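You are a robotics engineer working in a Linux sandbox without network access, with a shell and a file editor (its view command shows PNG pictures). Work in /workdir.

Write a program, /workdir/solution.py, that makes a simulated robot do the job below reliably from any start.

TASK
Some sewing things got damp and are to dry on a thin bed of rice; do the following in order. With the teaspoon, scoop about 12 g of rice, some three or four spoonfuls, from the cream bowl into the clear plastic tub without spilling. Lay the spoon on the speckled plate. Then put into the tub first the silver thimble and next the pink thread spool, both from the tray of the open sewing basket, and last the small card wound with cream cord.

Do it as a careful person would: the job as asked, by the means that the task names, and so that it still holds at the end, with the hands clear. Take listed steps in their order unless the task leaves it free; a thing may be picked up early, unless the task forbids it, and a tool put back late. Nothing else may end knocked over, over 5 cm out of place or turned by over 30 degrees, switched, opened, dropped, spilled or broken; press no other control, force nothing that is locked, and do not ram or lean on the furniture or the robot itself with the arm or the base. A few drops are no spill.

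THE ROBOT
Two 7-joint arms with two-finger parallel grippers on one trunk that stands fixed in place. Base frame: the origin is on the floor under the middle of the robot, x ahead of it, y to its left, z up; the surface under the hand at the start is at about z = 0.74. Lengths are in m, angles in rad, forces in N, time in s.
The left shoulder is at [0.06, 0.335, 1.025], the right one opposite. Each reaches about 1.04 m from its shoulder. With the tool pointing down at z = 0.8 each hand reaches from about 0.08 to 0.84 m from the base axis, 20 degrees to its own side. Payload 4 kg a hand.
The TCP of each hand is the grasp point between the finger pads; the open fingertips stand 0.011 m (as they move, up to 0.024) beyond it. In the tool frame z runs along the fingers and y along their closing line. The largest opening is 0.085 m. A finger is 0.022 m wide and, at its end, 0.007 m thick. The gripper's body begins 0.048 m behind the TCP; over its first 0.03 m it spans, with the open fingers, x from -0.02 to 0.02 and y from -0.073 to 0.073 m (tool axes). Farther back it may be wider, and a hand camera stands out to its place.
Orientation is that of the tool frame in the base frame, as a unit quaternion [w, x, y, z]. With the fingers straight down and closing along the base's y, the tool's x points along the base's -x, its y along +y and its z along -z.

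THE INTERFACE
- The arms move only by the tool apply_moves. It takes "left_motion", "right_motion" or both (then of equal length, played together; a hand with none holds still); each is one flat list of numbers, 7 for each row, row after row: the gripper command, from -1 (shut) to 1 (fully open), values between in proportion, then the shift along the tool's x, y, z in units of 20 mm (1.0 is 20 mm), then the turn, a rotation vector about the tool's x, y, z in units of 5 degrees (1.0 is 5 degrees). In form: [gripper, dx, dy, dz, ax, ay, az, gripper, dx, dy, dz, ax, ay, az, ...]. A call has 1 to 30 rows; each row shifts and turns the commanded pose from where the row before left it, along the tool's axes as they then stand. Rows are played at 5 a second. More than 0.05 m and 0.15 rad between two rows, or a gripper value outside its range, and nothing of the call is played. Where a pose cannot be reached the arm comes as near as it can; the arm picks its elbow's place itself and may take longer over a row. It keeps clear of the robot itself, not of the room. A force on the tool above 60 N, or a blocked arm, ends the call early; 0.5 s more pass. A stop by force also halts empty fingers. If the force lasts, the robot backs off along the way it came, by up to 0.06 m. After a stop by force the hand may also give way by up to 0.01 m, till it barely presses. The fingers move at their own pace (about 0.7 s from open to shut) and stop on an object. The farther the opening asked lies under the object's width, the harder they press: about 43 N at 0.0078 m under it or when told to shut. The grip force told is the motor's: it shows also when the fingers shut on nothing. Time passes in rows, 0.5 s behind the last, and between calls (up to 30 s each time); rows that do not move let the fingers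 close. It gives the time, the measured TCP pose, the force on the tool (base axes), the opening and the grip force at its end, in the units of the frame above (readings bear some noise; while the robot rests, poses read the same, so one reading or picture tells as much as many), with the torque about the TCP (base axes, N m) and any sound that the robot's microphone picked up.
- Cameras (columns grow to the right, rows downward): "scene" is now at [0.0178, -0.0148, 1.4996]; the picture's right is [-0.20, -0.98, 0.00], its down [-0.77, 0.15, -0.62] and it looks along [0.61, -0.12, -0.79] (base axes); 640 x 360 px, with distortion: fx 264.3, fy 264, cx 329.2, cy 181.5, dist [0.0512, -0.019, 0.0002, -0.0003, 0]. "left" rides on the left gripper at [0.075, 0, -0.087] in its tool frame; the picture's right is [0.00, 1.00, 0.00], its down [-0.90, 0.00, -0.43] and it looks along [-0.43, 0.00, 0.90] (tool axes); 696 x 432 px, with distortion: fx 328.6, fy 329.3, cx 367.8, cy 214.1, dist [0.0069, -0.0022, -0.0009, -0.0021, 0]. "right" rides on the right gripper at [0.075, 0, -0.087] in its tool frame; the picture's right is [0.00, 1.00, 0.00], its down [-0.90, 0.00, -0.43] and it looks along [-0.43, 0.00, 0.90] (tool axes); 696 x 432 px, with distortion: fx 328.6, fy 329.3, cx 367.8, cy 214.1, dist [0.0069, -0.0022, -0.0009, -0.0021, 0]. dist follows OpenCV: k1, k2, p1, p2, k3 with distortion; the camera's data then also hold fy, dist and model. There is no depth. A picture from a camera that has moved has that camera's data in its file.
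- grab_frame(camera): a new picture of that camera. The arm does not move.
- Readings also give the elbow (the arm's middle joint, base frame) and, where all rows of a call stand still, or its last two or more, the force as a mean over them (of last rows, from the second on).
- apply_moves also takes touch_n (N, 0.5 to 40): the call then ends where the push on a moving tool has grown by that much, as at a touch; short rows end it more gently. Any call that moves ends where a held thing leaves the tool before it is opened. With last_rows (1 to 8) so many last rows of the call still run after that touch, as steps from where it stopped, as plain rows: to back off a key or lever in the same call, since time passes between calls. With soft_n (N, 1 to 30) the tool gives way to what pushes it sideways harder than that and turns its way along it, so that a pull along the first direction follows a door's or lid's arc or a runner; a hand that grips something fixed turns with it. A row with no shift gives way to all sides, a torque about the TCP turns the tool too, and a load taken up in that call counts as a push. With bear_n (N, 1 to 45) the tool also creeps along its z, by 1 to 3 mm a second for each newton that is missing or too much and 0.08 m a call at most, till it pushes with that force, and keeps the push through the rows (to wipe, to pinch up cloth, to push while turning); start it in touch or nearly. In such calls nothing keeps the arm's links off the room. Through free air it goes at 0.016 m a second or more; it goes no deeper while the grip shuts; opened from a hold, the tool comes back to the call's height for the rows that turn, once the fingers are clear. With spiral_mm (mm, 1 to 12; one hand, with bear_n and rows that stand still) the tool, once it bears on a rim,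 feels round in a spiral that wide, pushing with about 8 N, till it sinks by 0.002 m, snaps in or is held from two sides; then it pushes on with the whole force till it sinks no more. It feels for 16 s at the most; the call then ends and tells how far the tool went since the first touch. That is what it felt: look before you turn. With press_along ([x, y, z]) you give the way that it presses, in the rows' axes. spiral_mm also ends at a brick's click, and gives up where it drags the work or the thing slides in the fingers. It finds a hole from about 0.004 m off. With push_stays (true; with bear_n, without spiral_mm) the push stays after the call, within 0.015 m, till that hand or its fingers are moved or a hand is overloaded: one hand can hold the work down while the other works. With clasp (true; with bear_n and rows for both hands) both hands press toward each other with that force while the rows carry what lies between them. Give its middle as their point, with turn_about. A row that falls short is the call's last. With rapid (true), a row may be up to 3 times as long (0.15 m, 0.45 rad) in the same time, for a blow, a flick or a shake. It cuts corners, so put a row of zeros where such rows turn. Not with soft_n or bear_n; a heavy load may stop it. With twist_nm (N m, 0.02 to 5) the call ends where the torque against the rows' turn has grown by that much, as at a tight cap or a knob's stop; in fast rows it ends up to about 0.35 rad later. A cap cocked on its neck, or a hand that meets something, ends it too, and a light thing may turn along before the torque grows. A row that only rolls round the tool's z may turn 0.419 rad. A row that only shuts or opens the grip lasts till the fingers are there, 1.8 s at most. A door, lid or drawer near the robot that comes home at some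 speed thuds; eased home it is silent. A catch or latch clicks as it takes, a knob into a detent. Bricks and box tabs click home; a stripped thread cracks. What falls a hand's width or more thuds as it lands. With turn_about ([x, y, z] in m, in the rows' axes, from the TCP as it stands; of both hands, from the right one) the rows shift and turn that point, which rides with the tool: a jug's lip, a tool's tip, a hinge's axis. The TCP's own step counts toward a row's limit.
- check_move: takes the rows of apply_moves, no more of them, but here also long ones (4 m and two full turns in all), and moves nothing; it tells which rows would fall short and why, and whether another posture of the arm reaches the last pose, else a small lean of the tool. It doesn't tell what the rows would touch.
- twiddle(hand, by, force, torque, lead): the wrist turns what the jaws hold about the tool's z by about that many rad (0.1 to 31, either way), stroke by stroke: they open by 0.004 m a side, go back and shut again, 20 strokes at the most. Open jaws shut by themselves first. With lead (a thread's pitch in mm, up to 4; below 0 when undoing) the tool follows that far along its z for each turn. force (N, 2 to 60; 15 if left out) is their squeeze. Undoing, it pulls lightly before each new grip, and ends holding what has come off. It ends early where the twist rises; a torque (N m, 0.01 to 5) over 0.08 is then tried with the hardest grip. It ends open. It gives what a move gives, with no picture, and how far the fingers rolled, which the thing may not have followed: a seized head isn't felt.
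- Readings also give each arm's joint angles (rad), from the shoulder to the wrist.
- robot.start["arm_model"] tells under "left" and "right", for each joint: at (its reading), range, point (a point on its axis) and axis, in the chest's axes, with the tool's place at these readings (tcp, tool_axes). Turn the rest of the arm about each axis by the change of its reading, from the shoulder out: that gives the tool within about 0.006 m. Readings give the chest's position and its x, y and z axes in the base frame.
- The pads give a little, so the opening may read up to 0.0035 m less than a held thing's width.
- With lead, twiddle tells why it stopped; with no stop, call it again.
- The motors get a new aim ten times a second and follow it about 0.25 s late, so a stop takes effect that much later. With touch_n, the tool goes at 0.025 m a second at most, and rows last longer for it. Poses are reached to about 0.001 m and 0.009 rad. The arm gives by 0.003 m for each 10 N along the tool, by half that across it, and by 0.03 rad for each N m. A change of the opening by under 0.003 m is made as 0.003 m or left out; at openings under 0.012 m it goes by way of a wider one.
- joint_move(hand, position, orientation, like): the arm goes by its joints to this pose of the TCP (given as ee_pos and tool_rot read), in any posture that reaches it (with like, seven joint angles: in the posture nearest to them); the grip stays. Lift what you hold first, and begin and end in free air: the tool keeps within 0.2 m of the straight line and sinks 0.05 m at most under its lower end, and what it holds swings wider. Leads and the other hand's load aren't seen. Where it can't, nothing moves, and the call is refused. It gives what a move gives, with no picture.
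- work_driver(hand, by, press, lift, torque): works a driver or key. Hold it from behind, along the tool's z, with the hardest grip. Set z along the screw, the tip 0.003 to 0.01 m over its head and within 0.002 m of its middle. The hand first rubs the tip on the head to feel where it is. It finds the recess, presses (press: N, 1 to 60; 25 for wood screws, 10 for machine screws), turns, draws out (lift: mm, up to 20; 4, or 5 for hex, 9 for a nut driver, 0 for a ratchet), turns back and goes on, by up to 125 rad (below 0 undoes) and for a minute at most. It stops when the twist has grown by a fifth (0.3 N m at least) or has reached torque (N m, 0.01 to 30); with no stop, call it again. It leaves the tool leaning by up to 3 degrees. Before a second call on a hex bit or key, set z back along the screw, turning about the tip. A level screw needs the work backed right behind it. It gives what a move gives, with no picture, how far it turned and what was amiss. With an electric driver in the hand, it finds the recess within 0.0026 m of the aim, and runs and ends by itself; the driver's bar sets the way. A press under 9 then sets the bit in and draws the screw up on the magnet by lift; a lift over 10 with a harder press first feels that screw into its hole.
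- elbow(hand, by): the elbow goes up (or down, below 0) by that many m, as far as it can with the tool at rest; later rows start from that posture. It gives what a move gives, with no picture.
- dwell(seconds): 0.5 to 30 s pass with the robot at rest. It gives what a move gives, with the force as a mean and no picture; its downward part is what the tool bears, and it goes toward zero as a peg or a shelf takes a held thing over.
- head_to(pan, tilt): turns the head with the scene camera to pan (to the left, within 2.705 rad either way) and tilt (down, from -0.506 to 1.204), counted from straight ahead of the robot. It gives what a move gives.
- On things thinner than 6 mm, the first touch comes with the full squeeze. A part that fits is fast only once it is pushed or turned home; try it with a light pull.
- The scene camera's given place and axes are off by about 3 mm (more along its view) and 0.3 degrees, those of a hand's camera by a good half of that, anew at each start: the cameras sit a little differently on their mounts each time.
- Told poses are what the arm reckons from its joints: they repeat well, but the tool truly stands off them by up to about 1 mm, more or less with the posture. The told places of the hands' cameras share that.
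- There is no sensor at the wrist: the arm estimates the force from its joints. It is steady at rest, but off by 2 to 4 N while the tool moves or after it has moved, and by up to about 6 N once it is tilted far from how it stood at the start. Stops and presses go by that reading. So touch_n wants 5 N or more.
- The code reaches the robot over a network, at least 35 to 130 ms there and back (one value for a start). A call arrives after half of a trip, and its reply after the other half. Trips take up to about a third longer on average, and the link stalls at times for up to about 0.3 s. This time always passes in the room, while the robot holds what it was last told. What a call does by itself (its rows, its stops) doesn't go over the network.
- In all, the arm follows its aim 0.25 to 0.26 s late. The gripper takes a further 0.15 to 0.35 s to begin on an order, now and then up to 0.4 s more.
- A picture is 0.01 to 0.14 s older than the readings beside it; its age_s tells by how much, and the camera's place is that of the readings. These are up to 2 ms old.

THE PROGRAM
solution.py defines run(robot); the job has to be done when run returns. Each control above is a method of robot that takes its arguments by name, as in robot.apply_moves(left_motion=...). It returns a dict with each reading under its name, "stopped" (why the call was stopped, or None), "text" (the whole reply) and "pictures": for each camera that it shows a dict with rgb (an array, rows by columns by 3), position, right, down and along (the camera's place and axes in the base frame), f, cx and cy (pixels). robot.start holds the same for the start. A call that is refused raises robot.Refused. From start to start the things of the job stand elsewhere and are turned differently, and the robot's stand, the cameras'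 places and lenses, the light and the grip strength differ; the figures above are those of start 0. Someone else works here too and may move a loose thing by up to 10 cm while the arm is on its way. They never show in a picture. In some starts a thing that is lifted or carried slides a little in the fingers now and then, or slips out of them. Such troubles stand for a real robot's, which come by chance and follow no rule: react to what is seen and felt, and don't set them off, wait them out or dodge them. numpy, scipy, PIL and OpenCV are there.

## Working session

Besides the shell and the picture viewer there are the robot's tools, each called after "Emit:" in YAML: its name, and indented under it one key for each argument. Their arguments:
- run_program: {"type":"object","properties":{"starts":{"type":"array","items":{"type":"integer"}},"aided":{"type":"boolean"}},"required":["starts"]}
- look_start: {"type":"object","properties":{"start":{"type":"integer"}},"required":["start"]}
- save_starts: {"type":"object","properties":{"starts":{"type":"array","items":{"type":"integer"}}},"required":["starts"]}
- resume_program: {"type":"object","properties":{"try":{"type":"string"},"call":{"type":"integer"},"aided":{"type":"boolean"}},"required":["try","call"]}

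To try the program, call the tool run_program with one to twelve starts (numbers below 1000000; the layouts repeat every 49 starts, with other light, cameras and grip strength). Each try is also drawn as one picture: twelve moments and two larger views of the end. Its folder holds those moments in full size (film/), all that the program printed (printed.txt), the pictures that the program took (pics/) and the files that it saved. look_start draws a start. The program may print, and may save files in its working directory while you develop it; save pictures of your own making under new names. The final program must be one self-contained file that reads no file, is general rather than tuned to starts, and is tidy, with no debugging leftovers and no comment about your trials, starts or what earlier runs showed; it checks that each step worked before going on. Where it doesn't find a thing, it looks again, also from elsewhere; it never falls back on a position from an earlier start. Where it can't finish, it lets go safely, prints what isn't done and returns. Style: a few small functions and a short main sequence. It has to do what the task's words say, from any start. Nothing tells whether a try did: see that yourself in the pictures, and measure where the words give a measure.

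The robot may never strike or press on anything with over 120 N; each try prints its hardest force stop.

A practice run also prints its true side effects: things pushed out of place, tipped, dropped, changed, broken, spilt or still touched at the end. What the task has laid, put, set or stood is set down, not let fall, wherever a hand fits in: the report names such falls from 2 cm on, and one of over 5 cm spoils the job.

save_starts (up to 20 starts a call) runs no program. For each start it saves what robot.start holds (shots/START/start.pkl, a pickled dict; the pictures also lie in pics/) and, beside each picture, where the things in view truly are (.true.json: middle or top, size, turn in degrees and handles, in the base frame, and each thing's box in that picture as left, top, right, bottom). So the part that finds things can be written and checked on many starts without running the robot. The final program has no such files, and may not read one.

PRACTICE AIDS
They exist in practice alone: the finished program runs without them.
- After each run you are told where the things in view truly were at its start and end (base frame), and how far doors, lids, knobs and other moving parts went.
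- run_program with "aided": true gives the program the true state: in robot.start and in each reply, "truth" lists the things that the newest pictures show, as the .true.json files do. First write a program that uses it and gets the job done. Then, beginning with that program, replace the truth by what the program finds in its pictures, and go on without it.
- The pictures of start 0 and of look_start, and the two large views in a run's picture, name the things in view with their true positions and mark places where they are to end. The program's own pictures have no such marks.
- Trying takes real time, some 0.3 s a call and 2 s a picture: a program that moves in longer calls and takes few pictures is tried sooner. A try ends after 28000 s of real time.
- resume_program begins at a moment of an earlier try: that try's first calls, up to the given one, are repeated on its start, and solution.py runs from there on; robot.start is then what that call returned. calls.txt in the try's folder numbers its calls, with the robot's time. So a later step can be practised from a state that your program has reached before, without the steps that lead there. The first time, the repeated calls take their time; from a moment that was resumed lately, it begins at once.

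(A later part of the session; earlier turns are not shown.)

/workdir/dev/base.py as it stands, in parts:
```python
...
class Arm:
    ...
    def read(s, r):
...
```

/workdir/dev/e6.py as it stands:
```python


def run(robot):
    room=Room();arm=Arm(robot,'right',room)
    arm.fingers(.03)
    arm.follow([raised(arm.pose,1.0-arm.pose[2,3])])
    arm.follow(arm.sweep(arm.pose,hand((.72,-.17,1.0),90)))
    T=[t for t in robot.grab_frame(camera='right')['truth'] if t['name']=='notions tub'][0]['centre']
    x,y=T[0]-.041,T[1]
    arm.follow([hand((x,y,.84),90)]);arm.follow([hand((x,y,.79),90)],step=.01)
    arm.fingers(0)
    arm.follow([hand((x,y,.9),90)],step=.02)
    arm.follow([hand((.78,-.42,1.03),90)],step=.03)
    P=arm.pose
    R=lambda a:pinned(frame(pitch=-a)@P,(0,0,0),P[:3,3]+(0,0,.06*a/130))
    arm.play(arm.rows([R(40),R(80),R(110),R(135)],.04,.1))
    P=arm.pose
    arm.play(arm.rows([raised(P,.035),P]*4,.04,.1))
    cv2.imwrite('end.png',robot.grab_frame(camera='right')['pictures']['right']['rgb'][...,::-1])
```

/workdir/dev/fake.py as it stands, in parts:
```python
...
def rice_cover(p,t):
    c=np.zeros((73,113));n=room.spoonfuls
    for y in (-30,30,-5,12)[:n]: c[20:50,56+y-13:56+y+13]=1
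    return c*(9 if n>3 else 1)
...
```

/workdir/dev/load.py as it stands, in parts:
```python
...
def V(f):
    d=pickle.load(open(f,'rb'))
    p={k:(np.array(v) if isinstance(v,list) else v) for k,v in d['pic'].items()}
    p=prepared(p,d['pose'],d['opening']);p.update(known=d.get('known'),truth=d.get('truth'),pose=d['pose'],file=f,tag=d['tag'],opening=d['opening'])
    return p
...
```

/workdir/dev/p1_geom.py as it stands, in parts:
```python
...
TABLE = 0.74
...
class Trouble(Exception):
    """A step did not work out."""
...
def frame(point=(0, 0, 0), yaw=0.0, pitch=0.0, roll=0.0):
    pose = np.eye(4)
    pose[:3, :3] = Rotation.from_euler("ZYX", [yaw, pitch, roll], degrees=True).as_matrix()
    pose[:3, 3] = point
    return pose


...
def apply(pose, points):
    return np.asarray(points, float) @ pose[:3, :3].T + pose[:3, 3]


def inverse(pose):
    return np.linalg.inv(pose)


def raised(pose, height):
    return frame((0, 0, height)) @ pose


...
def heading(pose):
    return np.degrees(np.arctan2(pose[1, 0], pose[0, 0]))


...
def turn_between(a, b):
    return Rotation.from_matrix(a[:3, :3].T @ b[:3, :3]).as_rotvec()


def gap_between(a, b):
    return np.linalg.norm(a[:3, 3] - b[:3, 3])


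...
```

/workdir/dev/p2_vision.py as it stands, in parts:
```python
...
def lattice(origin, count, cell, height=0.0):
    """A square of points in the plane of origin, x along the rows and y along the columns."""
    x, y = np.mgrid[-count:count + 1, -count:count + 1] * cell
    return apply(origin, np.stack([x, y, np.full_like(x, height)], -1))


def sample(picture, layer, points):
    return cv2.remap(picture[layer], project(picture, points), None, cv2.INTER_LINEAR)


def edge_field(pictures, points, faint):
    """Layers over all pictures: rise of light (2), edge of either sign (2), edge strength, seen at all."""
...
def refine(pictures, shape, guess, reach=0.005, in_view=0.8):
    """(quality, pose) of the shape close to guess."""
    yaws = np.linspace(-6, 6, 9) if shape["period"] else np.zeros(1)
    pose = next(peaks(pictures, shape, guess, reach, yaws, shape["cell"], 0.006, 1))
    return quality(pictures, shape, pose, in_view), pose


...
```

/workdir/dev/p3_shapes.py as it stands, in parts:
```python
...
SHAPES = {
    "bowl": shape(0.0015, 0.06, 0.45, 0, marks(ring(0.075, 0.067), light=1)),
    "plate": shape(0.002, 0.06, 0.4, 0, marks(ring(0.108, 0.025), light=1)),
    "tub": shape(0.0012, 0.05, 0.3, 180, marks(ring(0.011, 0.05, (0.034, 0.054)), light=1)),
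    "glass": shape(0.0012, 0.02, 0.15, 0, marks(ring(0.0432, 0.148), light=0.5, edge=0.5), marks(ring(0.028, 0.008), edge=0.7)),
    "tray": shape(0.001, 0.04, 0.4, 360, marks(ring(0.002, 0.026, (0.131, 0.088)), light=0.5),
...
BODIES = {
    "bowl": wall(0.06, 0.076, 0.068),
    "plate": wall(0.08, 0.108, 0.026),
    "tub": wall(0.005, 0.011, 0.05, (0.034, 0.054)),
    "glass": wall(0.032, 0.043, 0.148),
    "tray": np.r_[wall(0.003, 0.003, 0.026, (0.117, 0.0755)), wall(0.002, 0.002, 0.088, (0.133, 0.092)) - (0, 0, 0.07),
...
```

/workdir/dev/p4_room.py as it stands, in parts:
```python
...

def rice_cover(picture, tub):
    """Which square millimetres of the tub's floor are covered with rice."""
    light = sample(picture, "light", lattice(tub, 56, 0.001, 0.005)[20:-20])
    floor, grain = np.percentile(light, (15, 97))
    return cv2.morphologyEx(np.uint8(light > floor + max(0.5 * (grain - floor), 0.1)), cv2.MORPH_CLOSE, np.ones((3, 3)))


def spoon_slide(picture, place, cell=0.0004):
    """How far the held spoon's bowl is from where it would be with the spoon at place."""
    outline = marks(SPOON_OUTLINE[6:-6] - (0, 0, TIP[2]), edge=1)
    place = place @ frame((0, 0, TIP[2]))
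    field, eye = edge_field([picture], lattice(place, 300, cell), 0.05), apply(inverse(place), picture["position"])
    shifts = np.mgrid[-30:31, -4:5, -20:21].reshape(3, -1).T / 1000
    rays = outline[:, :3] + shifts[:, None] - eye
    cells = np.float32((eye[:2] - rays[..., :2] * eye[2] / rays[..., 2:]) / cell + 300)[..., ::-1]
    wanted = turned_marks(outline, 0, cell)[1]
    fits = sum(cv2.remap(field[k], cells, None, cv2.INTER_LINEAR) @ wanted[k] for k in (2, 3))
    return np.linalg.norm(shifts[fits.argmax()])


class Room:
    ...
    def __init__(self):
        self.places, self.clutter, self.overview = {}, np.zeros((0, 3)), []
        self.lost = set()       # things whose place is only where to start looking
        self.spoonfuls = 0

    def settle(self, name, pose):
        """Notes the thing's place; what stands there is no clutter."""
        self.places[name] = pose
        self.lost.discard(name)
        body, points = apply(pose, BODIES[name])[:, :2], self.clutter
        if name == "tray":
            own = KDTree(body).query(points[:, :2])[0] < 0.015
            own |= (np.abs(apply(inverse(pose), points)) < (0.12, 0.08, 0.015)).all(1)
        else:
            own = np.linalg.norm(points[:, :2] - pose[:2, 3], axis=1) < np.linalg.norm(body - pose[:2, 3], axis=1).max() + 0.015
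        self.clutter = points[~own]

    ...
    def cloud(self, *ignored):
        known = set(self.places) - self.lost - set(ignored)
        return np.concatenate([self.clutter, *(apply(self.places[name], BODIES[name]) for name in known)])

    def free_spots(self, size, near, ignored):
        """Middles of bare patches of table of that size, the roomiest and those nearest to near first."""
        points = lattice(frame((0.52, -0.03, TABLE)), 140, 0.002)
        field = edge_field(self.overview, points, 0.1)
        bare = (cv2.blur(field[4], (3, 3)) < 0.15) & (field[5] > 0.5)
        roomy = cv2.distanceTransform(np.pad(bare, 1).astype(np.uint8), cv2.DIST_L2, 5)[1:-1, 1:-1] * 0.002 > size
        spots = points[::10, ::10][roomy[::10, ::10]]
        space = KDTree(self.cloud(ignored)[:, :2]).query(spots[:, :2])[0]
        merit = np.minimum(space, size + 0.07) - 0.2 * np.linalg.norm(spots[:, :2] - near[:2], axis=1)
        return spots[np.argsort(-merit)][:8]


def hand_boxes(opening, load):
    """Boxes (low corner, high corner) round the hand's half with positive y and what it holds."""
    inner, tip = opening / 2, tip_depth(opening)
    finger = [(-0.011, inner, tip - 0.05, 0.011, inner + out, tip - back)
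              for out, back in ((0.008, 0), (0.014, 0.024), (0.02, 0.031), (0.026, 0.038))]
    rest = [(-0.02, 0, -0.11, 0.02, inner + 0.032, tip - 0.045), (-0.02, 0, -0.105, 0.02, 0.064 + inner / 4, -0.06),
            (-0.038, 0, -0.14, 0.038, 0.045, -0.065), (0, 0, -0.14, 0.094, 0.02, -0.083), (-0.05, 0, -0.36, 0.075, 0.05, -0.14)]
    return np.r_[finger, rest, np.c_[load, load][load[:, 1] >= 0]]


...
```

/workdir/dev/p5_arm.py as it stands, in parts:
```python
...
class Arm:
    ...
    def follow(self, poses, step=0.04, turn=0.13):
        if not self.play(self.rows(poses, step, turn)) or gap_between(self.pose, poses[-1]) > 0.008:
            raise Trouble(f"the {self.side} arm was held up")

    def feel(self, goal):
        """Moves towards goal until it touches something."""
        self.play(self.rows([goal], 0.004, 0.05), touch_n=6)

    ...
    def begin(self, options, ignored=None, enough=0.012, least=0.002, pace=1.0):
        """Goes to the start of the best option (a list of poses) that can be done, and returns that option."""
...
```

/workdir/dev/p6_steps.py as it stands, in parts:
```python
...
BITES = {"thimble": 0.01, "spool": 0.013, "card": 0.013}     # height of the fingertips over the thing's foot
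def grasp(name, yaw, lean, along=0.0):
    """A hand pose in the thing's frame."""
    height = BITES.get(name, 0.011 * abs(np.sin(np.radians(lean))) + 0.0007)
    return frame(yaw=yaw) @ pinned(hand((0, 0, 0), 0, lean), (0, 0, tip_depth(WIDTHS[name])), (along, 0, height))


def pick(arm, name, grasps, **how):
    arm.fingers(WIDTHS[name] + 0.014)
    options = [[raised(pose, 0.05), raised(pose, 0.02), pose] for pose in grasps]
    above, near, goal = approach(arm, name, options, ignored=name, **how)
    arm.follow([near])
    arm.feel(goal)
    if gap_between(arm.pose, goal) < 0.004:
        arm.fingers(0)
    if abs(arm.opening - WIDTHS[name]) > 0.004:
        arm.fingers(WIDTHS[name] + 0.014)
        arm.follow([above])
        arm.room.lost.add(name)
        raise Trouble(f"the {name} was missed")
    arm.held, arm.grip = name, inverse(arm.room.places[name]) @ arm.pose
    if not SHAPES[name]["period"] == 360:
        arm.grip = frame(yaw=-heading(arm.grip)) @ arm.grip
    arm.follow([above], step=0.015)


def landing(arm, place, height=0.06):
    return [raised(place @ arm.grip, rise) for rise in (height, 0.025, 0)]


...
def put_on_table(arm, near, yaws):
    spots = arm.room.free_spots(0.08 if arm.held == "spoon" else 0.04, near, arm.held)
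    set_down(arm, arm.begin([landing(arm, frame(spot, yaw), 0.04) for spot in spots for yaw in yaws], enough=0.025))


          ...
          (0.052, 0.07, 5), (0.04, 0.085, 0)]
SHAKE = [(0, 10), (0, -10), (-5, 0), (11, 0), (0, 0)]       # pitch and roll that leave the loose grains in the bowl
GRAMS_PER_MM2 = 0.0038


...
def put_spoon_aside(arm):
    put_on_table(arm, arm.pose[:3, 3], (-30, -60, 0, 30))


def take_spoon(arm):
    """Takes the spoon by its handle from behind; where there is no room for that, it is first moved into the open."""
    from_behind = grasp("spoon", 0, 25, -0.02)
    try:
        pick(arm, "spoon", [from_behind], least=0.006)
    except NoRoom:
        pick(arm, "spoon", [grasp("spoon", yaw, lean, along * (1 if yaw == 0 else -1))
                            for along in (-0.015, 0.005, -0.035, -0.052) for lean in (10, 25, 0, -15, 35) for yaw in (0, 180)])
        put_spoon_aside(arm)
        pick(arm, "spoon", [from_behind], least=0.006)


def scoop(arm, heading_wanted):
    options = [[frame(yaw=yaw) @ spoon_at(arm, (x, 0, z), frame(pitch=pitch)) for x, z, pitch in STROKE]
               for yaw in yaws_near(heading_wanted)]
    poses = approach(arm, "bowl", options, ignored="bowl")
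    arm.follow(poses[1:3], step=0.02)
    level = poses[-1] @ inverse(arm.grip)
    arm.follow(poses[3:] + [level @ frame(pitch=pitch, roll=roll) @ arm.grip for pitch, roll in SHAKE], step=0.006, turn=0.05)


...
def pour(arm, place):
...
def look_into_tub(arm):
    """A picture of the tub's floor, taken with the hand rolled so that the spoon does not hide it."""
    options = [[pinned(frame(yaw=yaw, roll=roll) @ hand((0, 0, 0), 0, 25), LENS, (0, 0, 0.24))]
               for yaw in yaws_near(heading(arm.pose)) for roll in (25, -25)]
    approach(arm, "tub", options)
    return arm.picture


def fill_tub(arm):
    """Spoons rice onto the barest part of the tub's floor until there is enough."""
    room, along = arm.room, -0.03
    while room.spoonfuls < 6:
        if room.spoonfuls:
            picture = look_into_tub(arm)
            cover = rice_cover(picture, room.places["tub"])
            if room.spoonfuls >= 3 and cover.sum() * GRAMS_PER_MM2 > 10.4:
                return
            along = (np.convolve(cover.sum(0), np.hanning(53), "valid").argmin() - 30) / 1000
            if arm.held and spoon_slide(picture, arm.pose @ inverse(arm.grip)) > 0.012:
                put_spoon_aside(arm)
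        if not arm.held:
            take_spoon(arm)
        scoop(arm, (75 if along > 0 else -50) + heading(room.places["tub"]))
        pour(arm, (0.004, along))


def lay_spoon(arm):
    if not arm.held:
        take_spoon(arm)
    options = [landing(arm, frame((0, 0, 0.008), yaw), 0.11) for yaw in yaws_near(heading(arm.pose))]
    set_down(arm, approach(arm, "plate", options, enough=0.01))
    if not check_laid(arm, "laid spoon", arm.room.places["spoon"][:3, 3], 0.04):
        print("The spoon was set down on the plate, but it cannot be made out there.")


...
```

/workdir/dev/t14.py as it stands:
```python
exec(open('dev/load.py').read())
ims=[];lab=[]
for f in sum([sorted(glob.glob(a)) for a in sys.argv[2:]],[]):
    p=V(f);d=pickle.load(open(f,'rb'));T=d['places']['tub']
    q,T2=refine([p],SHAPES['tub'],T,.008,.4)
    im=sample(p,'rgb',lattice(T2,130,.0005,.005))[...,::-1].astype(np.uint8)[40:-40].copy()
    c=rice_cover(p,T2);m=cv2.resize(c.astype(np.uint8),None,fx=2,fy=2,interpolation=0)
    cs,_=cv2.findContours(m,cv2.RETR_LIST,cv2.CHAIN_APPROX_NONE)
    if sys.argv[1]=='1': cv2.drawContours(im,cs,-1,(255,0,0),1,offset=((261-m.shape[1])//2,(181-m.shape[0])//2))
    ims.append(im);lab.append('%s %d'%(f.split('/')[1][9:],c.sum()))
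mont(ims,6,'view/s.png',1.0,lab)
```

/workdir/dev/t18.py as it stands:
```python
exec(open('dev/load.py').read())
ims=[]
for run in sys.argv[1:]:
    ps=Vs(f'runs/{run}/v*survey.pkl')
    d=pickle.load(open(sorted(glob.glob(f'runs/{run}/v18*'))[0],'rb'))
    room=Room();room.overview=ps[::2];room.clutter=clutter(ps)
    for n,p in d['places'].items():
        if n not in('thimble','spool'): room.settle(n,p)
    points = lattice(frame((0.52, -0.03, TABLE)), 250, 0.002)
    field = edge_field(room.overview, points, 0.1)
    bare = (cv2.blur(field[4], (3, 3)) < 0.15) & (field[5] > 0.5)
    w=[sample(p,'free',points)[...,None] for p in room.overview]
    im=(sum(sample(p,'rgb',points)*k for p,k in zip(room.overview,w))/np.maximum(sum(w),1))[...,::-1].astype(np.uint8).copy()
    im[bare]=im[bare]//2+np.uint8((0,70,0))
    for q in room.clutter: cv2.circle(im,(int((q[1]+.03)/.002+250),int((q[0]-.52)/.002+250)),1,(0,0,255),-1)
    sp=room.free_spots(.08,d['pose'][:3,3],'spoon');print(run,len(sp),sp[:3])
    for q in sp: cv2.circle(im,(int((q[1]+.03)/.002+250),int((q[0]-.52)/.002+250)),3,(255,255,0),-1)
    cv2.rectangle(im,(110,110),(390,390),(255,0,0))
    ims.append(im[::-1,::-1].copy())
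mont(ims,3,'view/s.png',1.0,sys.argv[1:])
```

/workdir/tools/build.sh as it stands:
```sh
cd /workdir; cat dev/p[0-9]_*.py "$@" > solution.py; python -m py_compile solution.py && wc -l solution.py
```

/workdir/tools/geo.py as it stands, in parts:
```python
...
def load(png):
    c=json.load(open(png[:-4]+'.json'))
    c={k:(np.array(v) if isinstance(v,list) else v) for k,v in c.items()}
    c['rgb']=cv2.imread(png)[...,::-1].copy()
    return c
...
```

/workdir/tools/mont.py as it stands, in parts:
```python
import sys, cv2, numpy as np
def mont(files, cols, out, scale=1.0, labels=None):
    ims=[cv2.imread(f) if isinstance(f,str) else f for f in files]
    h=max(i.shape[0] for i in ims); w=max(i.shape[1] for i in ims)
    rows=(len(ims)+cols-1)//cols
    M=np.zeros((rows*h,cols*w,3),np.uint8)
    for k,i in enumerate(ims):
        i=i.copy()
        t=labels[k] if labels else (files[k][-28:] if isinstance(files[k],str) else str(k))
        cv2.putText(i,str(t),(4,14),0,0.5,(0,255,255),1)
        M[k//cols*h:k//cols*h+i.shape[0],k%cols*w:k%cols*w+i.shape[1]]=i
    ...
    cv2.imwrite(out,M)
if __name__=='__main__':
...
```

Emit:
resume_program:
  try: "013_start19"
  call: 140
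  aided: true

```text
start 19: the program crashed; ended at 244 s after 9 calls; force stops 0; side effects: notions tub was pushed out of place; notions tub is still touched; picture: runs/014_start19/film.png
truly, at the start (base frame, m): teaspoon middle [0.346, -0.066, 0.747], turned 171.0 degrees; cereal bowl middle [0.59, -0.2, 0.774], turned 90.0 degrees; notions tub middle [0.77, -0.18, 0.765], turned 90.0 degrees; plate middle [0.362, -0.525, 0.753], turned -24.0 degrees; thimble middle [0.725, 0.375, 0.82], turned 90.0 degrees; card of piping cord middle [0.519, 0.045, 0.755], turned 34.0 degrees; drinking glass middle [0.405, -0.178, 0.814], turned 90.0 degrees; starch can cap middle [0.498, 0.342, 0.864], turned 100.0 degrees; steam iron middle [0.66, 0.169, 0.863], turned -81.0 degrees; thread spool middle [0.65, 0.275, 0.825], turned 90.0 degrees; starch can middle [0.498, 0.342, 0.803], turned 100.0 degrees; steam iron cord middle [0.428, 0.272, 0.749]; thread spool middle [0.605, 0.362, 0.825], turned 90.0 degrees; notions tray middle [0.69, 0.319, 0.821], turned 90.0 degrees; elastic roll middle [0.765, 0.272, 0.824], turned 90.0 degrees; sewing basket middle [0.69, 0.319, 0.784], turned 90.0 degrees
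truly, at the end (base frame, m): teaspoon middle [0.367, -0.522, 0.756], turned -105.0 degrees; cereal bowl middle [0.59, -0.2, 0.774], turned 90.0 degrees; notions tub middle [0.793, -0.296, 0.933], turned 90.0 degrees; plate middle [0.362, -0.525, 0.753], turned -24.0 degrees; thimble middle [0.725, 0.375, 0.82], turned 90.0 degrees; thread spool middle [0.785, 0.35, 0.825], turned 90.0 degrees; card of piping cord middle [0.519, 0.045, 0.755], turned 34.0 degrees; sewing basket lid middle [0.69, 0.461, 0.914], turned to 108.0 degrees (shut 0.0, open 108.0); starch can cap middle [0.498, 0.342, 0.864], turned 100.0 degrees; thread spool middle [0.605, 0.362, 0.825], turned 90.0 degrees; thread spool middle [0.65, 0.275, 0.825], turned 90.0 degrees; notions tray middle [0.69, 0.319, 0.821], turned 90.0 degrees; starch can middle [0.498, 0.342, 0.803], turned 100.0 degrees; steam iron middle [0.66, 0.169, 0.863], turned -81.0 degrees; elastic roll middle [0.765, 0.272, 0.824], turned 90.0 degrees; sewing basket middle [0.69, 0.319, 0.784], turned 90.0 degrees
truly, parts that move: sewing basket lid turns from 0 (shut) to 108 (open) degrees: 108 at the start, 108 to 108 on the way, 108 at the end; basket handle turns from -116 (shut) to 116 (open) degrees: 116 at the start, 116 to 116 on the way, 116 at the end
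Traceback (most recent call last):
  File "solution.py", line 850, in run
    arm.follow([hand((.78,-.42,1.03),90)],step=.03)
    ~~~~~~~~~~^^^^^^^^^^^^^^^^^^^^^^^^^^^^^^^^^^^^^
  File "solution.py", line 469, in follow
    raise Trouble(f"the {self.side} arm was held up")
<run_path>.Trouble: the right arm was held up
```

```bash
cd /workdir && sed -i 's/arm.follow(\[hand((.78,-.42,1.03),90)\],step=.03)/arm.follow([hand((.66,-.42,.98),90)],step=.03)/; s/(0,0,.06\*a\/130)/(.16*a\/130,0,.1*a\/130)/' dev/e6.py && sh tools/build.sh dev/e6.py
```

```text
856 solution.py
```

Emit:
resume_program:
  try: "013_start19"
  call: 140
  aided: true

```text
start 19: the program ran to its end; ended at 253 s after 12 calls; force stops 0; side effects: notions tub tipped; spilled 10 ml or g; notions tub was pushed out of place; notions tub is still touched; something was spilt; picture: runs/015_start19/film.png
truly, at the start (base frame, m): teaspoon middle [0.346, -0.066, 0.747], turned 171.0 degrees; cereal bowl middle [0.59, -0.2, 0.774], turned 90.0 degrees; notions tub middle [0.77, -0.18, 0.765], turned 90.0 degrees; plate middle [0.362, -0.525, 0.753], turned -24.0 degrees; thimble middle [0.725, 0.375, 0.82], turned 90.0 degrees; card of piping cord middle [0.519, 0.045, 0.755], turned 34.0 degrees; drinking glass middle [0.405, -0.178, 0.814], turned 90.0 degrees; starch can cap middle [0.498, 0.342, 0.864], turned 100.0 degrees; steam iron middle [0.66, 0.169, 0.863], turned -81.0 degrees; thread spool middle [0.65, 0.275, 0.825], turned 90.0 degrees; starch can middle [0.498, 0.342, 0.803], turned 100.0 degrees; steam iron cord middle [0.428, 0.272, 0.749]; thread spool middle [0.605, 0.362, 0.825], turned 90.0 degrees; notions tray middle [0.69, 0.319, 0.821],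 turned 90.0 degrees; elastic roll middle [0.765, 0.272, 0.824], turned 90.0 degrees; sewing basket middle [0.69, 0.319, 0.784], turned 90.0 degrees
truly, at the end (base frame, m): teaspoon middle [0.367, -0.522, 0.756], turned -105.0 degrees; cereal bowl middle [0.59, -0.2, 0.774], turned 90.0 degrees; notions tub middle [0.816, -0.417, 1.133], turned 90.0 degrees; plate middle [0.362, -0.525, 0.753], turned -24.0 degrees; thimble middle [0.725, 0.375, 0.82], turned 90.0 degrees; thread spool middle [0.785, 0.35, 0.825], turned 90.0 degrees; card of piping cord middle [0.519, 0.045, 0.755], turned 34.0 degrees; sewing basket lid middle [0.69, 0.461, 0.914], turned to 108.0 degrees (shut 0.0, open 108.0); starch can cap middle [0.498, 0.342, 0.864], turned 100.0 degrees; thread spool middle [0.605, 0.362, 0.825], turned 90.0 degrees; thread spool middle [0.65, 0.275, 0.825], turned 90.0 degrees; notions tray middle [0.69, 0.319, 0.821], turned 90.0 degrees; starch can middle [0.498, 0.342, 0.803], turned 100.0 degrees; steam iron middle [0.66, 0.169, 0.863], turned -81.0 degrees; elastic roll middle [0.765, 0.272, 0.824], turned 90.0 degrees; steam iron heat dial middle [0.663, 0.169, 0.828], turned to 0.0 degrees (shut 0.0, open 270.0)
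truly, parts that move: sewing basket lid turns from 0 (shut) to 108 (open) degrees: 108 at the start, 108 to 108 on the way, 108 at the end; steam iron heat dial turns from 0 (shut) to 270 (open) degrees: 0 at the start, 0 to 0 on the way, 0 at the end
```

```bash
cd /workdir && python tools/mont.py view/s.png 2 0.7 runs/015_start19/end.png $(ls runs/015_start19/film/* | tail -1)
```

```text
(no output)
```

View /workdir/view/s.png

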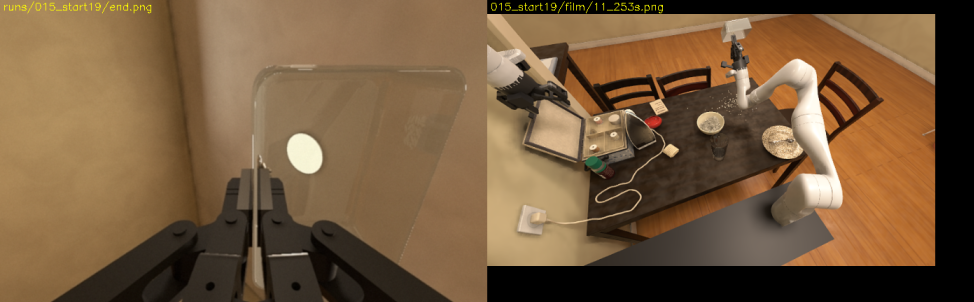

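Emit:
resume_program:
  try: "013_start21"
  call: 120
  aided: true

```text
start 21: the program ran to its end; ended at 234 s after 12 calls; force stops 0; side effects: notions tub tipped; spilled 14 ml or g; notions tub was pushed out of place; notions tub is still touched; something was spilt; picture: runs/016_start21/film.png
truly, at the start (base frame, m): teaspoon middle [0.317, -0.026, 0.747], turned -118.0 degrees; cereal bowl middle [0.59, -0.2, 0.774], turned 90.0 degrees; notions tub middle [0.77, -0.18, 0.765], turned 90.0 degrees; plate middle [0.36, -0.542, 0.753], turned 170.0 degrees; thimble middle [0.725, 0.375, 0.82], turned 90.0 degrees; thread spool middle [0.785, 0.35, 0.825], turned 90.0 degrees; card of piping cord middle [0.514, -0.053, 0.755], turned -175.0 degrees; starch can cap middle [0.498, 0.342, 0.864], turned 100.0 degrees; steam iron middle [0.66, 0.169, 0.863], turned -81.0 degrees; thread spool middle [0.65, 0.275, 0.825], turned 90.0 degrees; starch can middle [0.498, 0.342, 0.803], turned 100.0 degrees; drinking glass middle [0.405, -0.178, 0.814], turned 90.0 degrees; thread spool middle [0.605, 0.362, 0.825], turned 90.0 degrees; steam iron cord middle [0.428, 0.272, 0.749]; notions tray middle [0.69, 0.319, 0.821], turned 90.0 degrees; elastic roll middle [0.765, 0.272, 0.824], turned 90.0 degrees
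truly, at the end (base frame, m): teaspoon middle [0.365, -0.524, 0.758], turned -105.0 degrees; cereal bowl middle [0.59, -0.2, 0.774], turned 90.0 degrees; notions tub middle [0.818, -0.42, 1.139], turned 90.0 degrees; plate middle [0.36, -0.542, 0.753], turned 170.0 degrees; thimble middle [0.725, 0.375, 0.82], turned 90.0 degrees; thread spool middle [0.785, 0.35, 0.825], turned 90.0 degrees; card of piping cord middle [0.514, -0.053, 0.755], turned -175.0 degrees; sewing basket lid middle [0.69, 0.461, 0.914], turned to 108.0 degrees (shut 0.0, open 108.0); starch can cap middle [0.498, 0.342, 0.864], turned 100.0 degrees; thread spool middle [0.605, 0.362, 0.825], turned 90.0 degrees; thread spool middle [0.65, 0.275, 0.825], turned 90.0 degrees; notions tray middle [0.69, 0.319, 0.821], turned 90.0 degrees; starch can middle [0.498, 0.342, 0.803], turned 100.0 degrees; steam iron middle [0.66, 0.169, 0.863], turned -81.0 degrees; elastic roll middle [0.765, 0.272, 0.824], turned 90.0 degrees; sewing basket middle [0.69, 0.319, 0.784], turned 90.0 degrees
truly, parts that move: sewing basket lid turns from 0 (shut) to 108 (open) degrees: 108 at the start, 108 to 108 on the way, 108 at the end
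```

Emit:
resume_program:
  try: "012_start17"
  call: 115
  aided: true

```text
start 17: the program crashed; ended at 198 s after 5 calls; force stops 0; side effects: none; picture: runs/017_start17/film.png
truly, at the start (base frame, m): teaspoon middle [0.363, 0.03, 0.747], turned 16.0 degrees; cereal bowl middle [0.64, -0.2, 0.774], turned 90.0 degrees; notions tub middle [0.82, -0.18, 0.765], turned 90.0 degrees; plate middle [0.546, -0.557, 0.753], turned 167.0 degrees; thimble middle [0.775, 0.375, 0.82], turned 90.0 degrees; thread spool middle [0.835, 0.35, 0.825], turned 90.0 degrees; card of piping cord middle [0.567, -0.062, 0.755], turned -142.0 degrees; drinking glass middle [0.455, -0.178, 0.814], turned 90.0 degrees; starch can cap middle [0.548, 0.342, 0.864], turned 100.0 degrees; steam iron middle [0.71, 0.169, 0.863], turned -81.0 degrees; starch can middle [0.548, 0.342, 0.803], turned 100.0 degrees; steam iron cord middle [0.478, 0.272, 0.749]; steam iron plug middle [0.38, 0.507, 0.875], turned 0.0 degrees; thread spool middle [0.7, 0.275, 0.825], turned 90.0 degrees; thread spool middle [0.655, 0.362, 0.825], turned 90.0 degrees; notions tray middle [0.74, 0.319, 0.821], turned 90.0 degrees
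truly, at the end (base frame, m): teaspoon middle [0.549, -0.555, 0.754], turned 89.0 degrees; cereal bowl middle [0.64, -0.2, 0.774], turned 90.0 degrees; notions tub middle [0.82, -0.18, 0.765], turned 90.0 degrees; plate middle [0.546, -0.557, 0.753], turned 167.0 degrees; thimble middle [0.775, 0.375, 0.82], turned 90.0 degrees; thread spool middle [0.835, 0.35, 0.825], turned 90.0 degrees; card of piping cord middle [0.567, -0.062, 0.755], turned -142.0 degrees; starch can cap middle [0.548, 0.342, 0.864], turned 100.0 degrees; sewing basket lid middle [0.74, 0.461, 0.914], turned to 108.0 degrees (shut 0.0, open 108.0); thread spool middle [0.655, 0.362, 0.825], turned 90.0 degrees; thread spool middle [0.7, 0.275, 0.825], turned 90.0 degrees; starch can middle [0.548, 0.342, 0.803], turned 100.0 degrees; pin dish middle [0.795, 0.102, 0.755], turned 98.0 degrees; to-do note middle [0.924, 0.05, 0.749], its own corners [[0.991, 0.027, 0.748], [0.976, 0.099, 0.748], [0.857, 0.073, 0.748], [0.872, 0.002, 0.748]], 100% lying open; notions tray middle [0.74, 0.319, 0.821], turned 90.0 degrees; note pad middle [0.924, 0.05, 0.744], turned 102.0 degrees
truly, parts that move: sewing basket lid turns from 0 (shut) to 108 (open) degrees: 108 at the start, 108 to 108 on the way, 108 at the end
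Traceback (most recent call last):
  File "solution.py", line 847, in run
    arm.follow([hand((x,y,.84),90)]);arm.follow([hand((x,y,.79),90)],step=.01)
    ~~~~~~~~~~^^^^^^^^^^^^^^^^^^^^^^
  File "solution.py", line 469, in follow
    raise Trouble(f"the {self.side} arm was held up")
<run_path>.Trouble: the right arm was held up
```

Emit:
resume_program:
  try: "013_start28"
  call: 135
  aided: true

```text
start 28: the program ran to its end; ended at 256 s after 12 calls; force stops 0; side effects: notions tub tipped; spilled 11 ml or g; notions tub was pushed out of place; notions tub is still touched; something was spilt; picture: runs/018_start28/film.png
truly, at the start (base frame, m): teaspoon middle [0.49, -0.081, 0.747], turned -2.0 degrees; cereal bowl middle [0.59, -0.2, 0.774], turned 90.0 degrees; notions tub middle [0.77, -0.18, 0.765], turned 90.0 degrees; plate middle [0.409, -0.489, 0.753], turned 62.0 degrees; thimble middle [0.725, 0.375, 0.82], turned 90.0 degrees; thread spool middle [0.785, 0.35, 0.825], turned 90.0 degrees; card of piping cord middle [0.482, 0.003, 0.755], turned -165.0 degrees; steam iron middle [0.66, 0.169, 0.863], turned -81.0 degrees; starch can cap middle [0.498, 0.342, 0.864], turned 100.0 degrees; drinking glass middle [0.405, -0.178, 0.814], turned 90.0 degrees; thread spool middle [0.65, 0.275, 0.825], turned 90.0 degrees; starch can middle [0.498, 0.342, 0.803], turned 100.0 degrees; thread spool middle [0.605, 0.362, 0.825], turned 90.0 degrees; steam iron cord middle [0.428, 0.272, 0.749]; notions tray middle [0.69, 0.319, 0.821], turned 90.0 degrees; elastic roll middle [0.765, 0.272, 0.824], turned 90.0 degrees
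truly, at the end (base frame, m): teaspoon middle [0.408, -0.49, 0.754], turned -90.0 degrees; cereal bowl middle [0.59, -0.2, 0.774], turned 90.0 degrees; notions tub middle [0.816, -0.419, 1.133], turned 90.0 degrees; plate middle [0.409, -0.489, 0.753], turned 62.0 degrees; thimble middle [0.725, 0.375, 0.82], turned 90.0 degrees; thread spool middle [0.785, 0.35, 0.825], turned 90.0 degrees; card of piping cord middle [0.482, 0.003, 0.755], turned -165.0 degrees; sewing basket lid middle [0.69, 0.461, 0.914], turned to 108.0 degrees (shut 0.0, open 108.0); starch can cap middle [0.498, 0.342, 0.864], turned 100.0 degrees; thread spool middle [0.605, 0.362, 0.825], turned 90.0 degrees; thread spool middle [0.65, 0.275, 0.825], turned 90.0 degrees; notions tray middle [0.69, 0.319, 0.821], turned 90.0 degrees; starch can middle [0.498, 0.342, 0.803], turned 100.0 degrees; steam iron middle [0.66, 0.169, 0.863], turned -81.0 degrees; elastic roll middle [0.765, 0.272, 0.824], turned 90.0 degrees; sewing basket middle [0.69, 0.319, 0.784], turned 90.0 degrees
truly, parts that move: sewing basket lid turns from 0 (shut) to 108 (open) degrees: 108 at the start, 108 to 108 on the way, 108 at the end
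```

```bash
cd /workdir && cat > dev/t19.py <<'E'
exec(open('dev/load.py').read())
ims=[]
for f in sum([sorted(glob.glob(a))[-1:] for a in sys.argv[1:]],[]):
    p=V(f);d=pickle.load(open(f,'rb'));T=d['places']['tub']
    q,T2=refine([p],SHAPES['tub'],T,.008,.4)
    ims.append(sample(p,'rgb',lattice(T2,260,.00025,.005))[...,::-1].astype(np.uint8)[80:-80].copy())
mont(ims,3,'view/s.png',1.0,sys.argv[1:])
E
python dev/t19.py 'runs/013_start19/v*look_into*' 'runs/013_start21/v*look_into*' 'runs/013_start28/v*look_into*'
```

```text
(no output)
```

View /workdir/view/s.png

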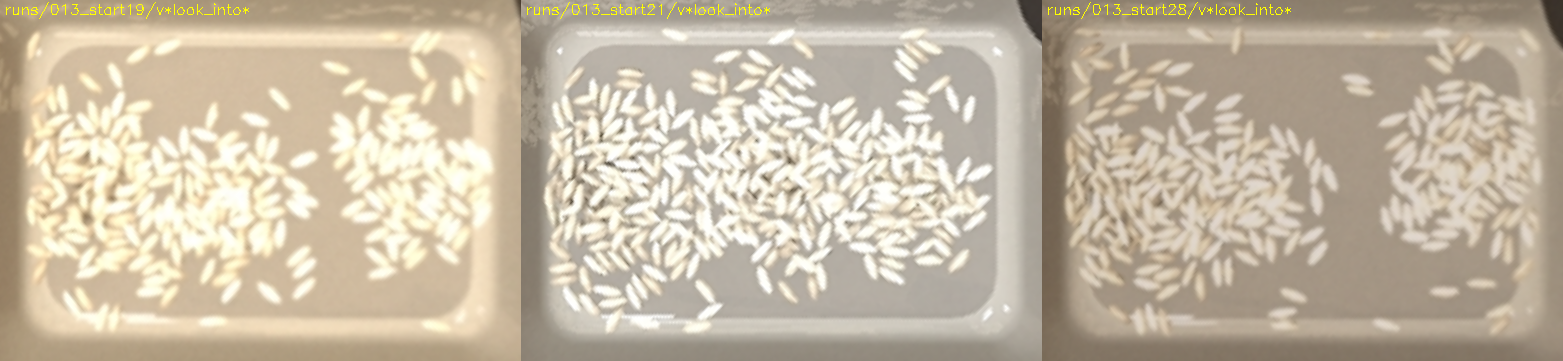

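```bash
cd /workdir && python - <<'E'
s=open('dev/p4_room.py').read()
a=s.index('def rice_cover');b=s.index('def spoon_slide')
s=s[:a]+'''def rice_cover(picture, tub):
    """Which square millimetres of the tub's floor are covered with rice: grains are lighter than it, their gaps darker."""
    inside = np.hypot(*(np.abs(np.mgrid[-32:33, -52:53]) - [[[21]], [[41]]]).clip(0)) < 11
    light = sample(picture, "light", lattice(tub, 52, 0.001, 0.004)[20:-20])
    rough = cv2.blur(np.abs(cv2.Laplacian(light, -1)), (7, 7))
    light -= np.median(light[inside & (rough <= np.percentile(rough[inside], 15))])
    grains = inside & ((light > max(0.4 * np.percentile(light[inside], 97), 0.06)) | (light < -0.08))
    return inside & (cv2.morphologyEx(np.uint8(grains), cv2.MORPH_CLOSE, np.ones((3, 3))) > 0)


'''+s[b:]
open('dev/p4_room.py','w').write(s)
E
python dev/t14.py 1 'runs/013_start[12]*/v*look_into*' 'runs/013_start32/v21*' 'runs/012*/v*rice_in*'
```

```text
(no output)
```

View /workdir/view/s.png

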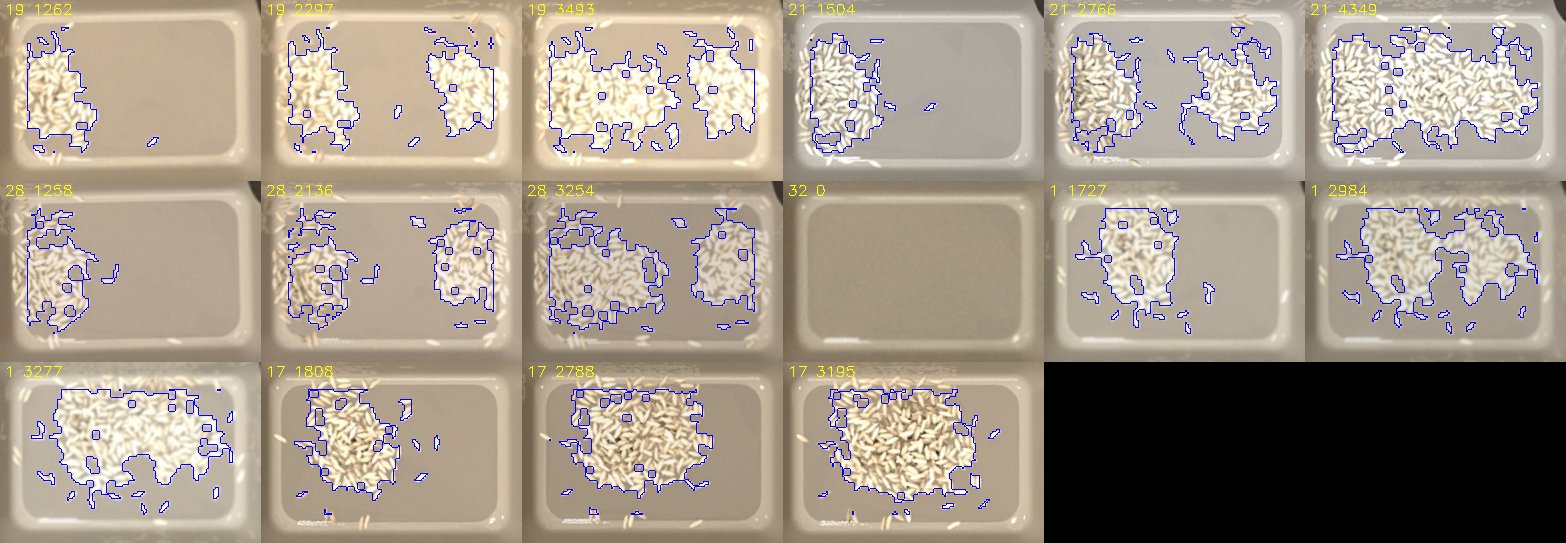

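```bash
cd /workdir && cat > tools/sub.py <<'E'
def sub(f,a,b):
    f='/workdir/dev/'+f;s=open(f).read();assert s.count(a)==1,(f,a,s.count(a));open(f,'w').write(s.replace(a,b))
def between(f,a,b,new):
    f='/workdir/dev/'+f;s=open(f).read();i=s.index(a);j=s.index(b,i) if b else len(s);open(f,'w').write(s[:i]+new+s[j:])
E
python - <<'E'
exec(open('/workdir/tools/sub.py').read())
between('p4_room.py','    def free_spots','\n\ndef hand_boxes','''    def free_spots(self, size, near, ignored):
        """Middles of bare patches of table of that size, the roomiest and those nearest to near first."""
        points = lattice(frame((0.55, -0.15, TABLE)), 250, 0.002)
        field = edge_field(self.overview, points, 0.1)
        bare = (cv2.blur(field[4], (3, 3)) < 0.15) & (field[5] > 0.5) & ((points > self.extent[0]) & (points < self.extent[1]))[..., :2].all(2)
        roomy = cv2.distanceTransform(np.pad(bare, 1).astype(np.uint8), cv2.DIST_L2, 5)[1:-1, 1:-1] * 0.002 > size
        spots = points[::10, ::10][roomy[::10, ::10]]
        space = KDTree(self.cloud(ignored)[:, :2]).query(spots[:, :2])[0]
        merit = np.minimum(space, size + 0.07) - 0.2 * np.linalg.norm(spots[:, :2] - near[:2], axis=1)
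        return spots[np.argsort(-merit)][:30:2]
''')
sub('p4_room.py','''        self.spoonfuls = 0
''','''        self.extent = np.array([[np.inf] * 3, [-np.inf] * 3])      # of all that was seen to stand on the table
        self.spoonfuls = 0
''')
sub('p4_room.py','''        body, points = apply(pose, BODIES[name])[:, :2], self.clutter
''','''        body, points = apply(pose, BODIES[name])[:, :2], self.clutter
        self.extent[:, :2] = np.minimum(self.extent[0, :2], body.min(0)), np.maximum(self.extent[1, :2], body.max(0))
''')
sub('p6_steps.py','''    arm.feel(goal)
    if gap_between''','''    arm.feel(goal if name in BITES else raised(goal, -0.003))
    if gap_between''')
sub('p6_steps.py','gap_between(arm.pose, goal) < 0.004','gap_between(arm.pose, goal) < 0.005')
sub('p6_steps.py','if not SHAPES[name]["period"] == 360:','if name in BITES:')
sub('p6_steps.py','free_spots(0.08 if','free_spots(0.075 if')
between('p6_steps.py','def take_spoon','def scoop','''def take_spoon(arm):
    """Gets hold of the spoon by its handle from behind; where there is no room for that, it is first moved into the open."""
    from_behind = grasp("spoon", 0, 25, -0.02)
    if not arm.held:
        try:
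            pick(arm, "spoon", [from_behind], least=0.006)
        except NoRoom:
            pick(arm, "spoon", [grasp("spoon", yaw, lean, along * (1 if yaw == 0 else -1))
                                for along in (-0.015, 0.005, -0.035, -0.052) for lean in (10, 25, 0, -15, 35) for yaw in (0, 180)])
    if gap_between(arm.grip, from_behind) > 0.005 or np.linalg.norm(turn_between(arm.grip, from_behind)) > 0.05:
        put_spoon_aside(arm)
        pick(arm, "spoon", [from_behind], least=0.006)


''')
sub('p6_steps.py','''SHAKE = [(0, 10), (0, -10), (-5, 0), (11, 0), (0, 0)]       # pitch and roll that leave the loose grains in the bowl
GRAMS_PER_MM2 = 0.0038
''','''GRAMS_PER_MM2 = 0.00315
''')
sub('p6_steps.py','def scoop(arm, heading_wanted):\n','def scoop(arm, heading_wanted, dip):\n    """Fills the spoon; tilting it to the sides and forward by dip then leaves the loose grains in the bowl."""\n')
sub('p6_steps.py','''    arm.follow(poses[3:] + [level @ frame(pitch=pitch, roll=roll) @ arm.grip for pitch, roll in SHAKE], step=0.006, turn=0.05)''','''    shake = [level @ frame(pitch=pitch, roll=roll) @ arm.grip for pitch, roll in ((0, 10), (0, -10), (-5, 0), (dip, 0), (0, 0))]
    arm.follow(poses[3:] + shake, step=0.006, turn=0.05)''')
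between('p6_steps.py','def fill_tub','def lay_spoon','''def fill_tub(arm):
    """Spoons rice onto the barest part of the tub's floor until there is enough."""
    room, along, grams = arm.room, -0.025, 0
    while room.spoonfuls < 7:
        if room.spoonfuls:
            picture = look_into_tub(arm)
            cover = rice_cover(picture, room.places["tub"])
            grams, along = cover.sum() * GRAMS_PER_MM2, (np.convolve(cover.sum(0), np.hanning(55), "valid").argmin() - 25) / 1000
            if room.spoonfuls >= 3 and grams > 10.8:
                return
            if arm.held and spoon_slide(picture, arm.pose @ inverse(arm.grip)) > 0.012:
                with contextlib.suppress(NoRoom):
                    put_spoon_aside(arm)
        take_spoon(arm)
        scoop(arm, (75 if along > 0 else -50) + heading(room.places["tub"]), 11 if grams < 8.6 else 22)
        pour(arm, (0.004, along))
    raise Trouble("there is too little rice in the tub")


''')
sub('fake.py',"c=np.zeros((73,113))","c=np.zeros((65,105))")
sub('fake.py',"56+y-13:56+y+13","52+y-13:52+y+13")
E
sed -i 's/room=Room();room.overview/room=Room();room.overview/' dev/t18.py; python dev/t18.py 013_start18 013_start20 013_start32; sh tools/build.sh dev/hook.py
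```

```text
013_start18 5 [[ 0.57 -0.41  0.74]
 [ 0.57 -0.43  0.74]
 [ 0.55 -0.41  0.74]]
013_start20 13 [[ 0.65 -0.39  0.74]
 [ 0.67 -0.37  0.74]
 [ 0.47 -0.29  0.74]]
013_start32 15 [[ 0.65 -0.37  0.74]
 [ 0.67 -0.37  0.74]
 [ 0.65 -0.41  0.74]]
939 solution.py
```

```bash
cd /workdir && python - <<'E'
exec(open('/workdir/tools/sub.py').read())
sub('p4_room.py','np.argsort(-merit)][:30:2]','np.argsort(-merit)]')
sub('p6_steps.py','arm.begin([landing(arm, frame(spot, yaw), 0.04) for spot in spots for yaw in yaws], enough=0.025)','arm.begin((landing(arm, frame(spot, yaw), 0.04) for spot in spots for yaw in yaws), enough=0.025)')
E
sh tools/build.sh dev/hook.py
```

```text
939 solution.py
```

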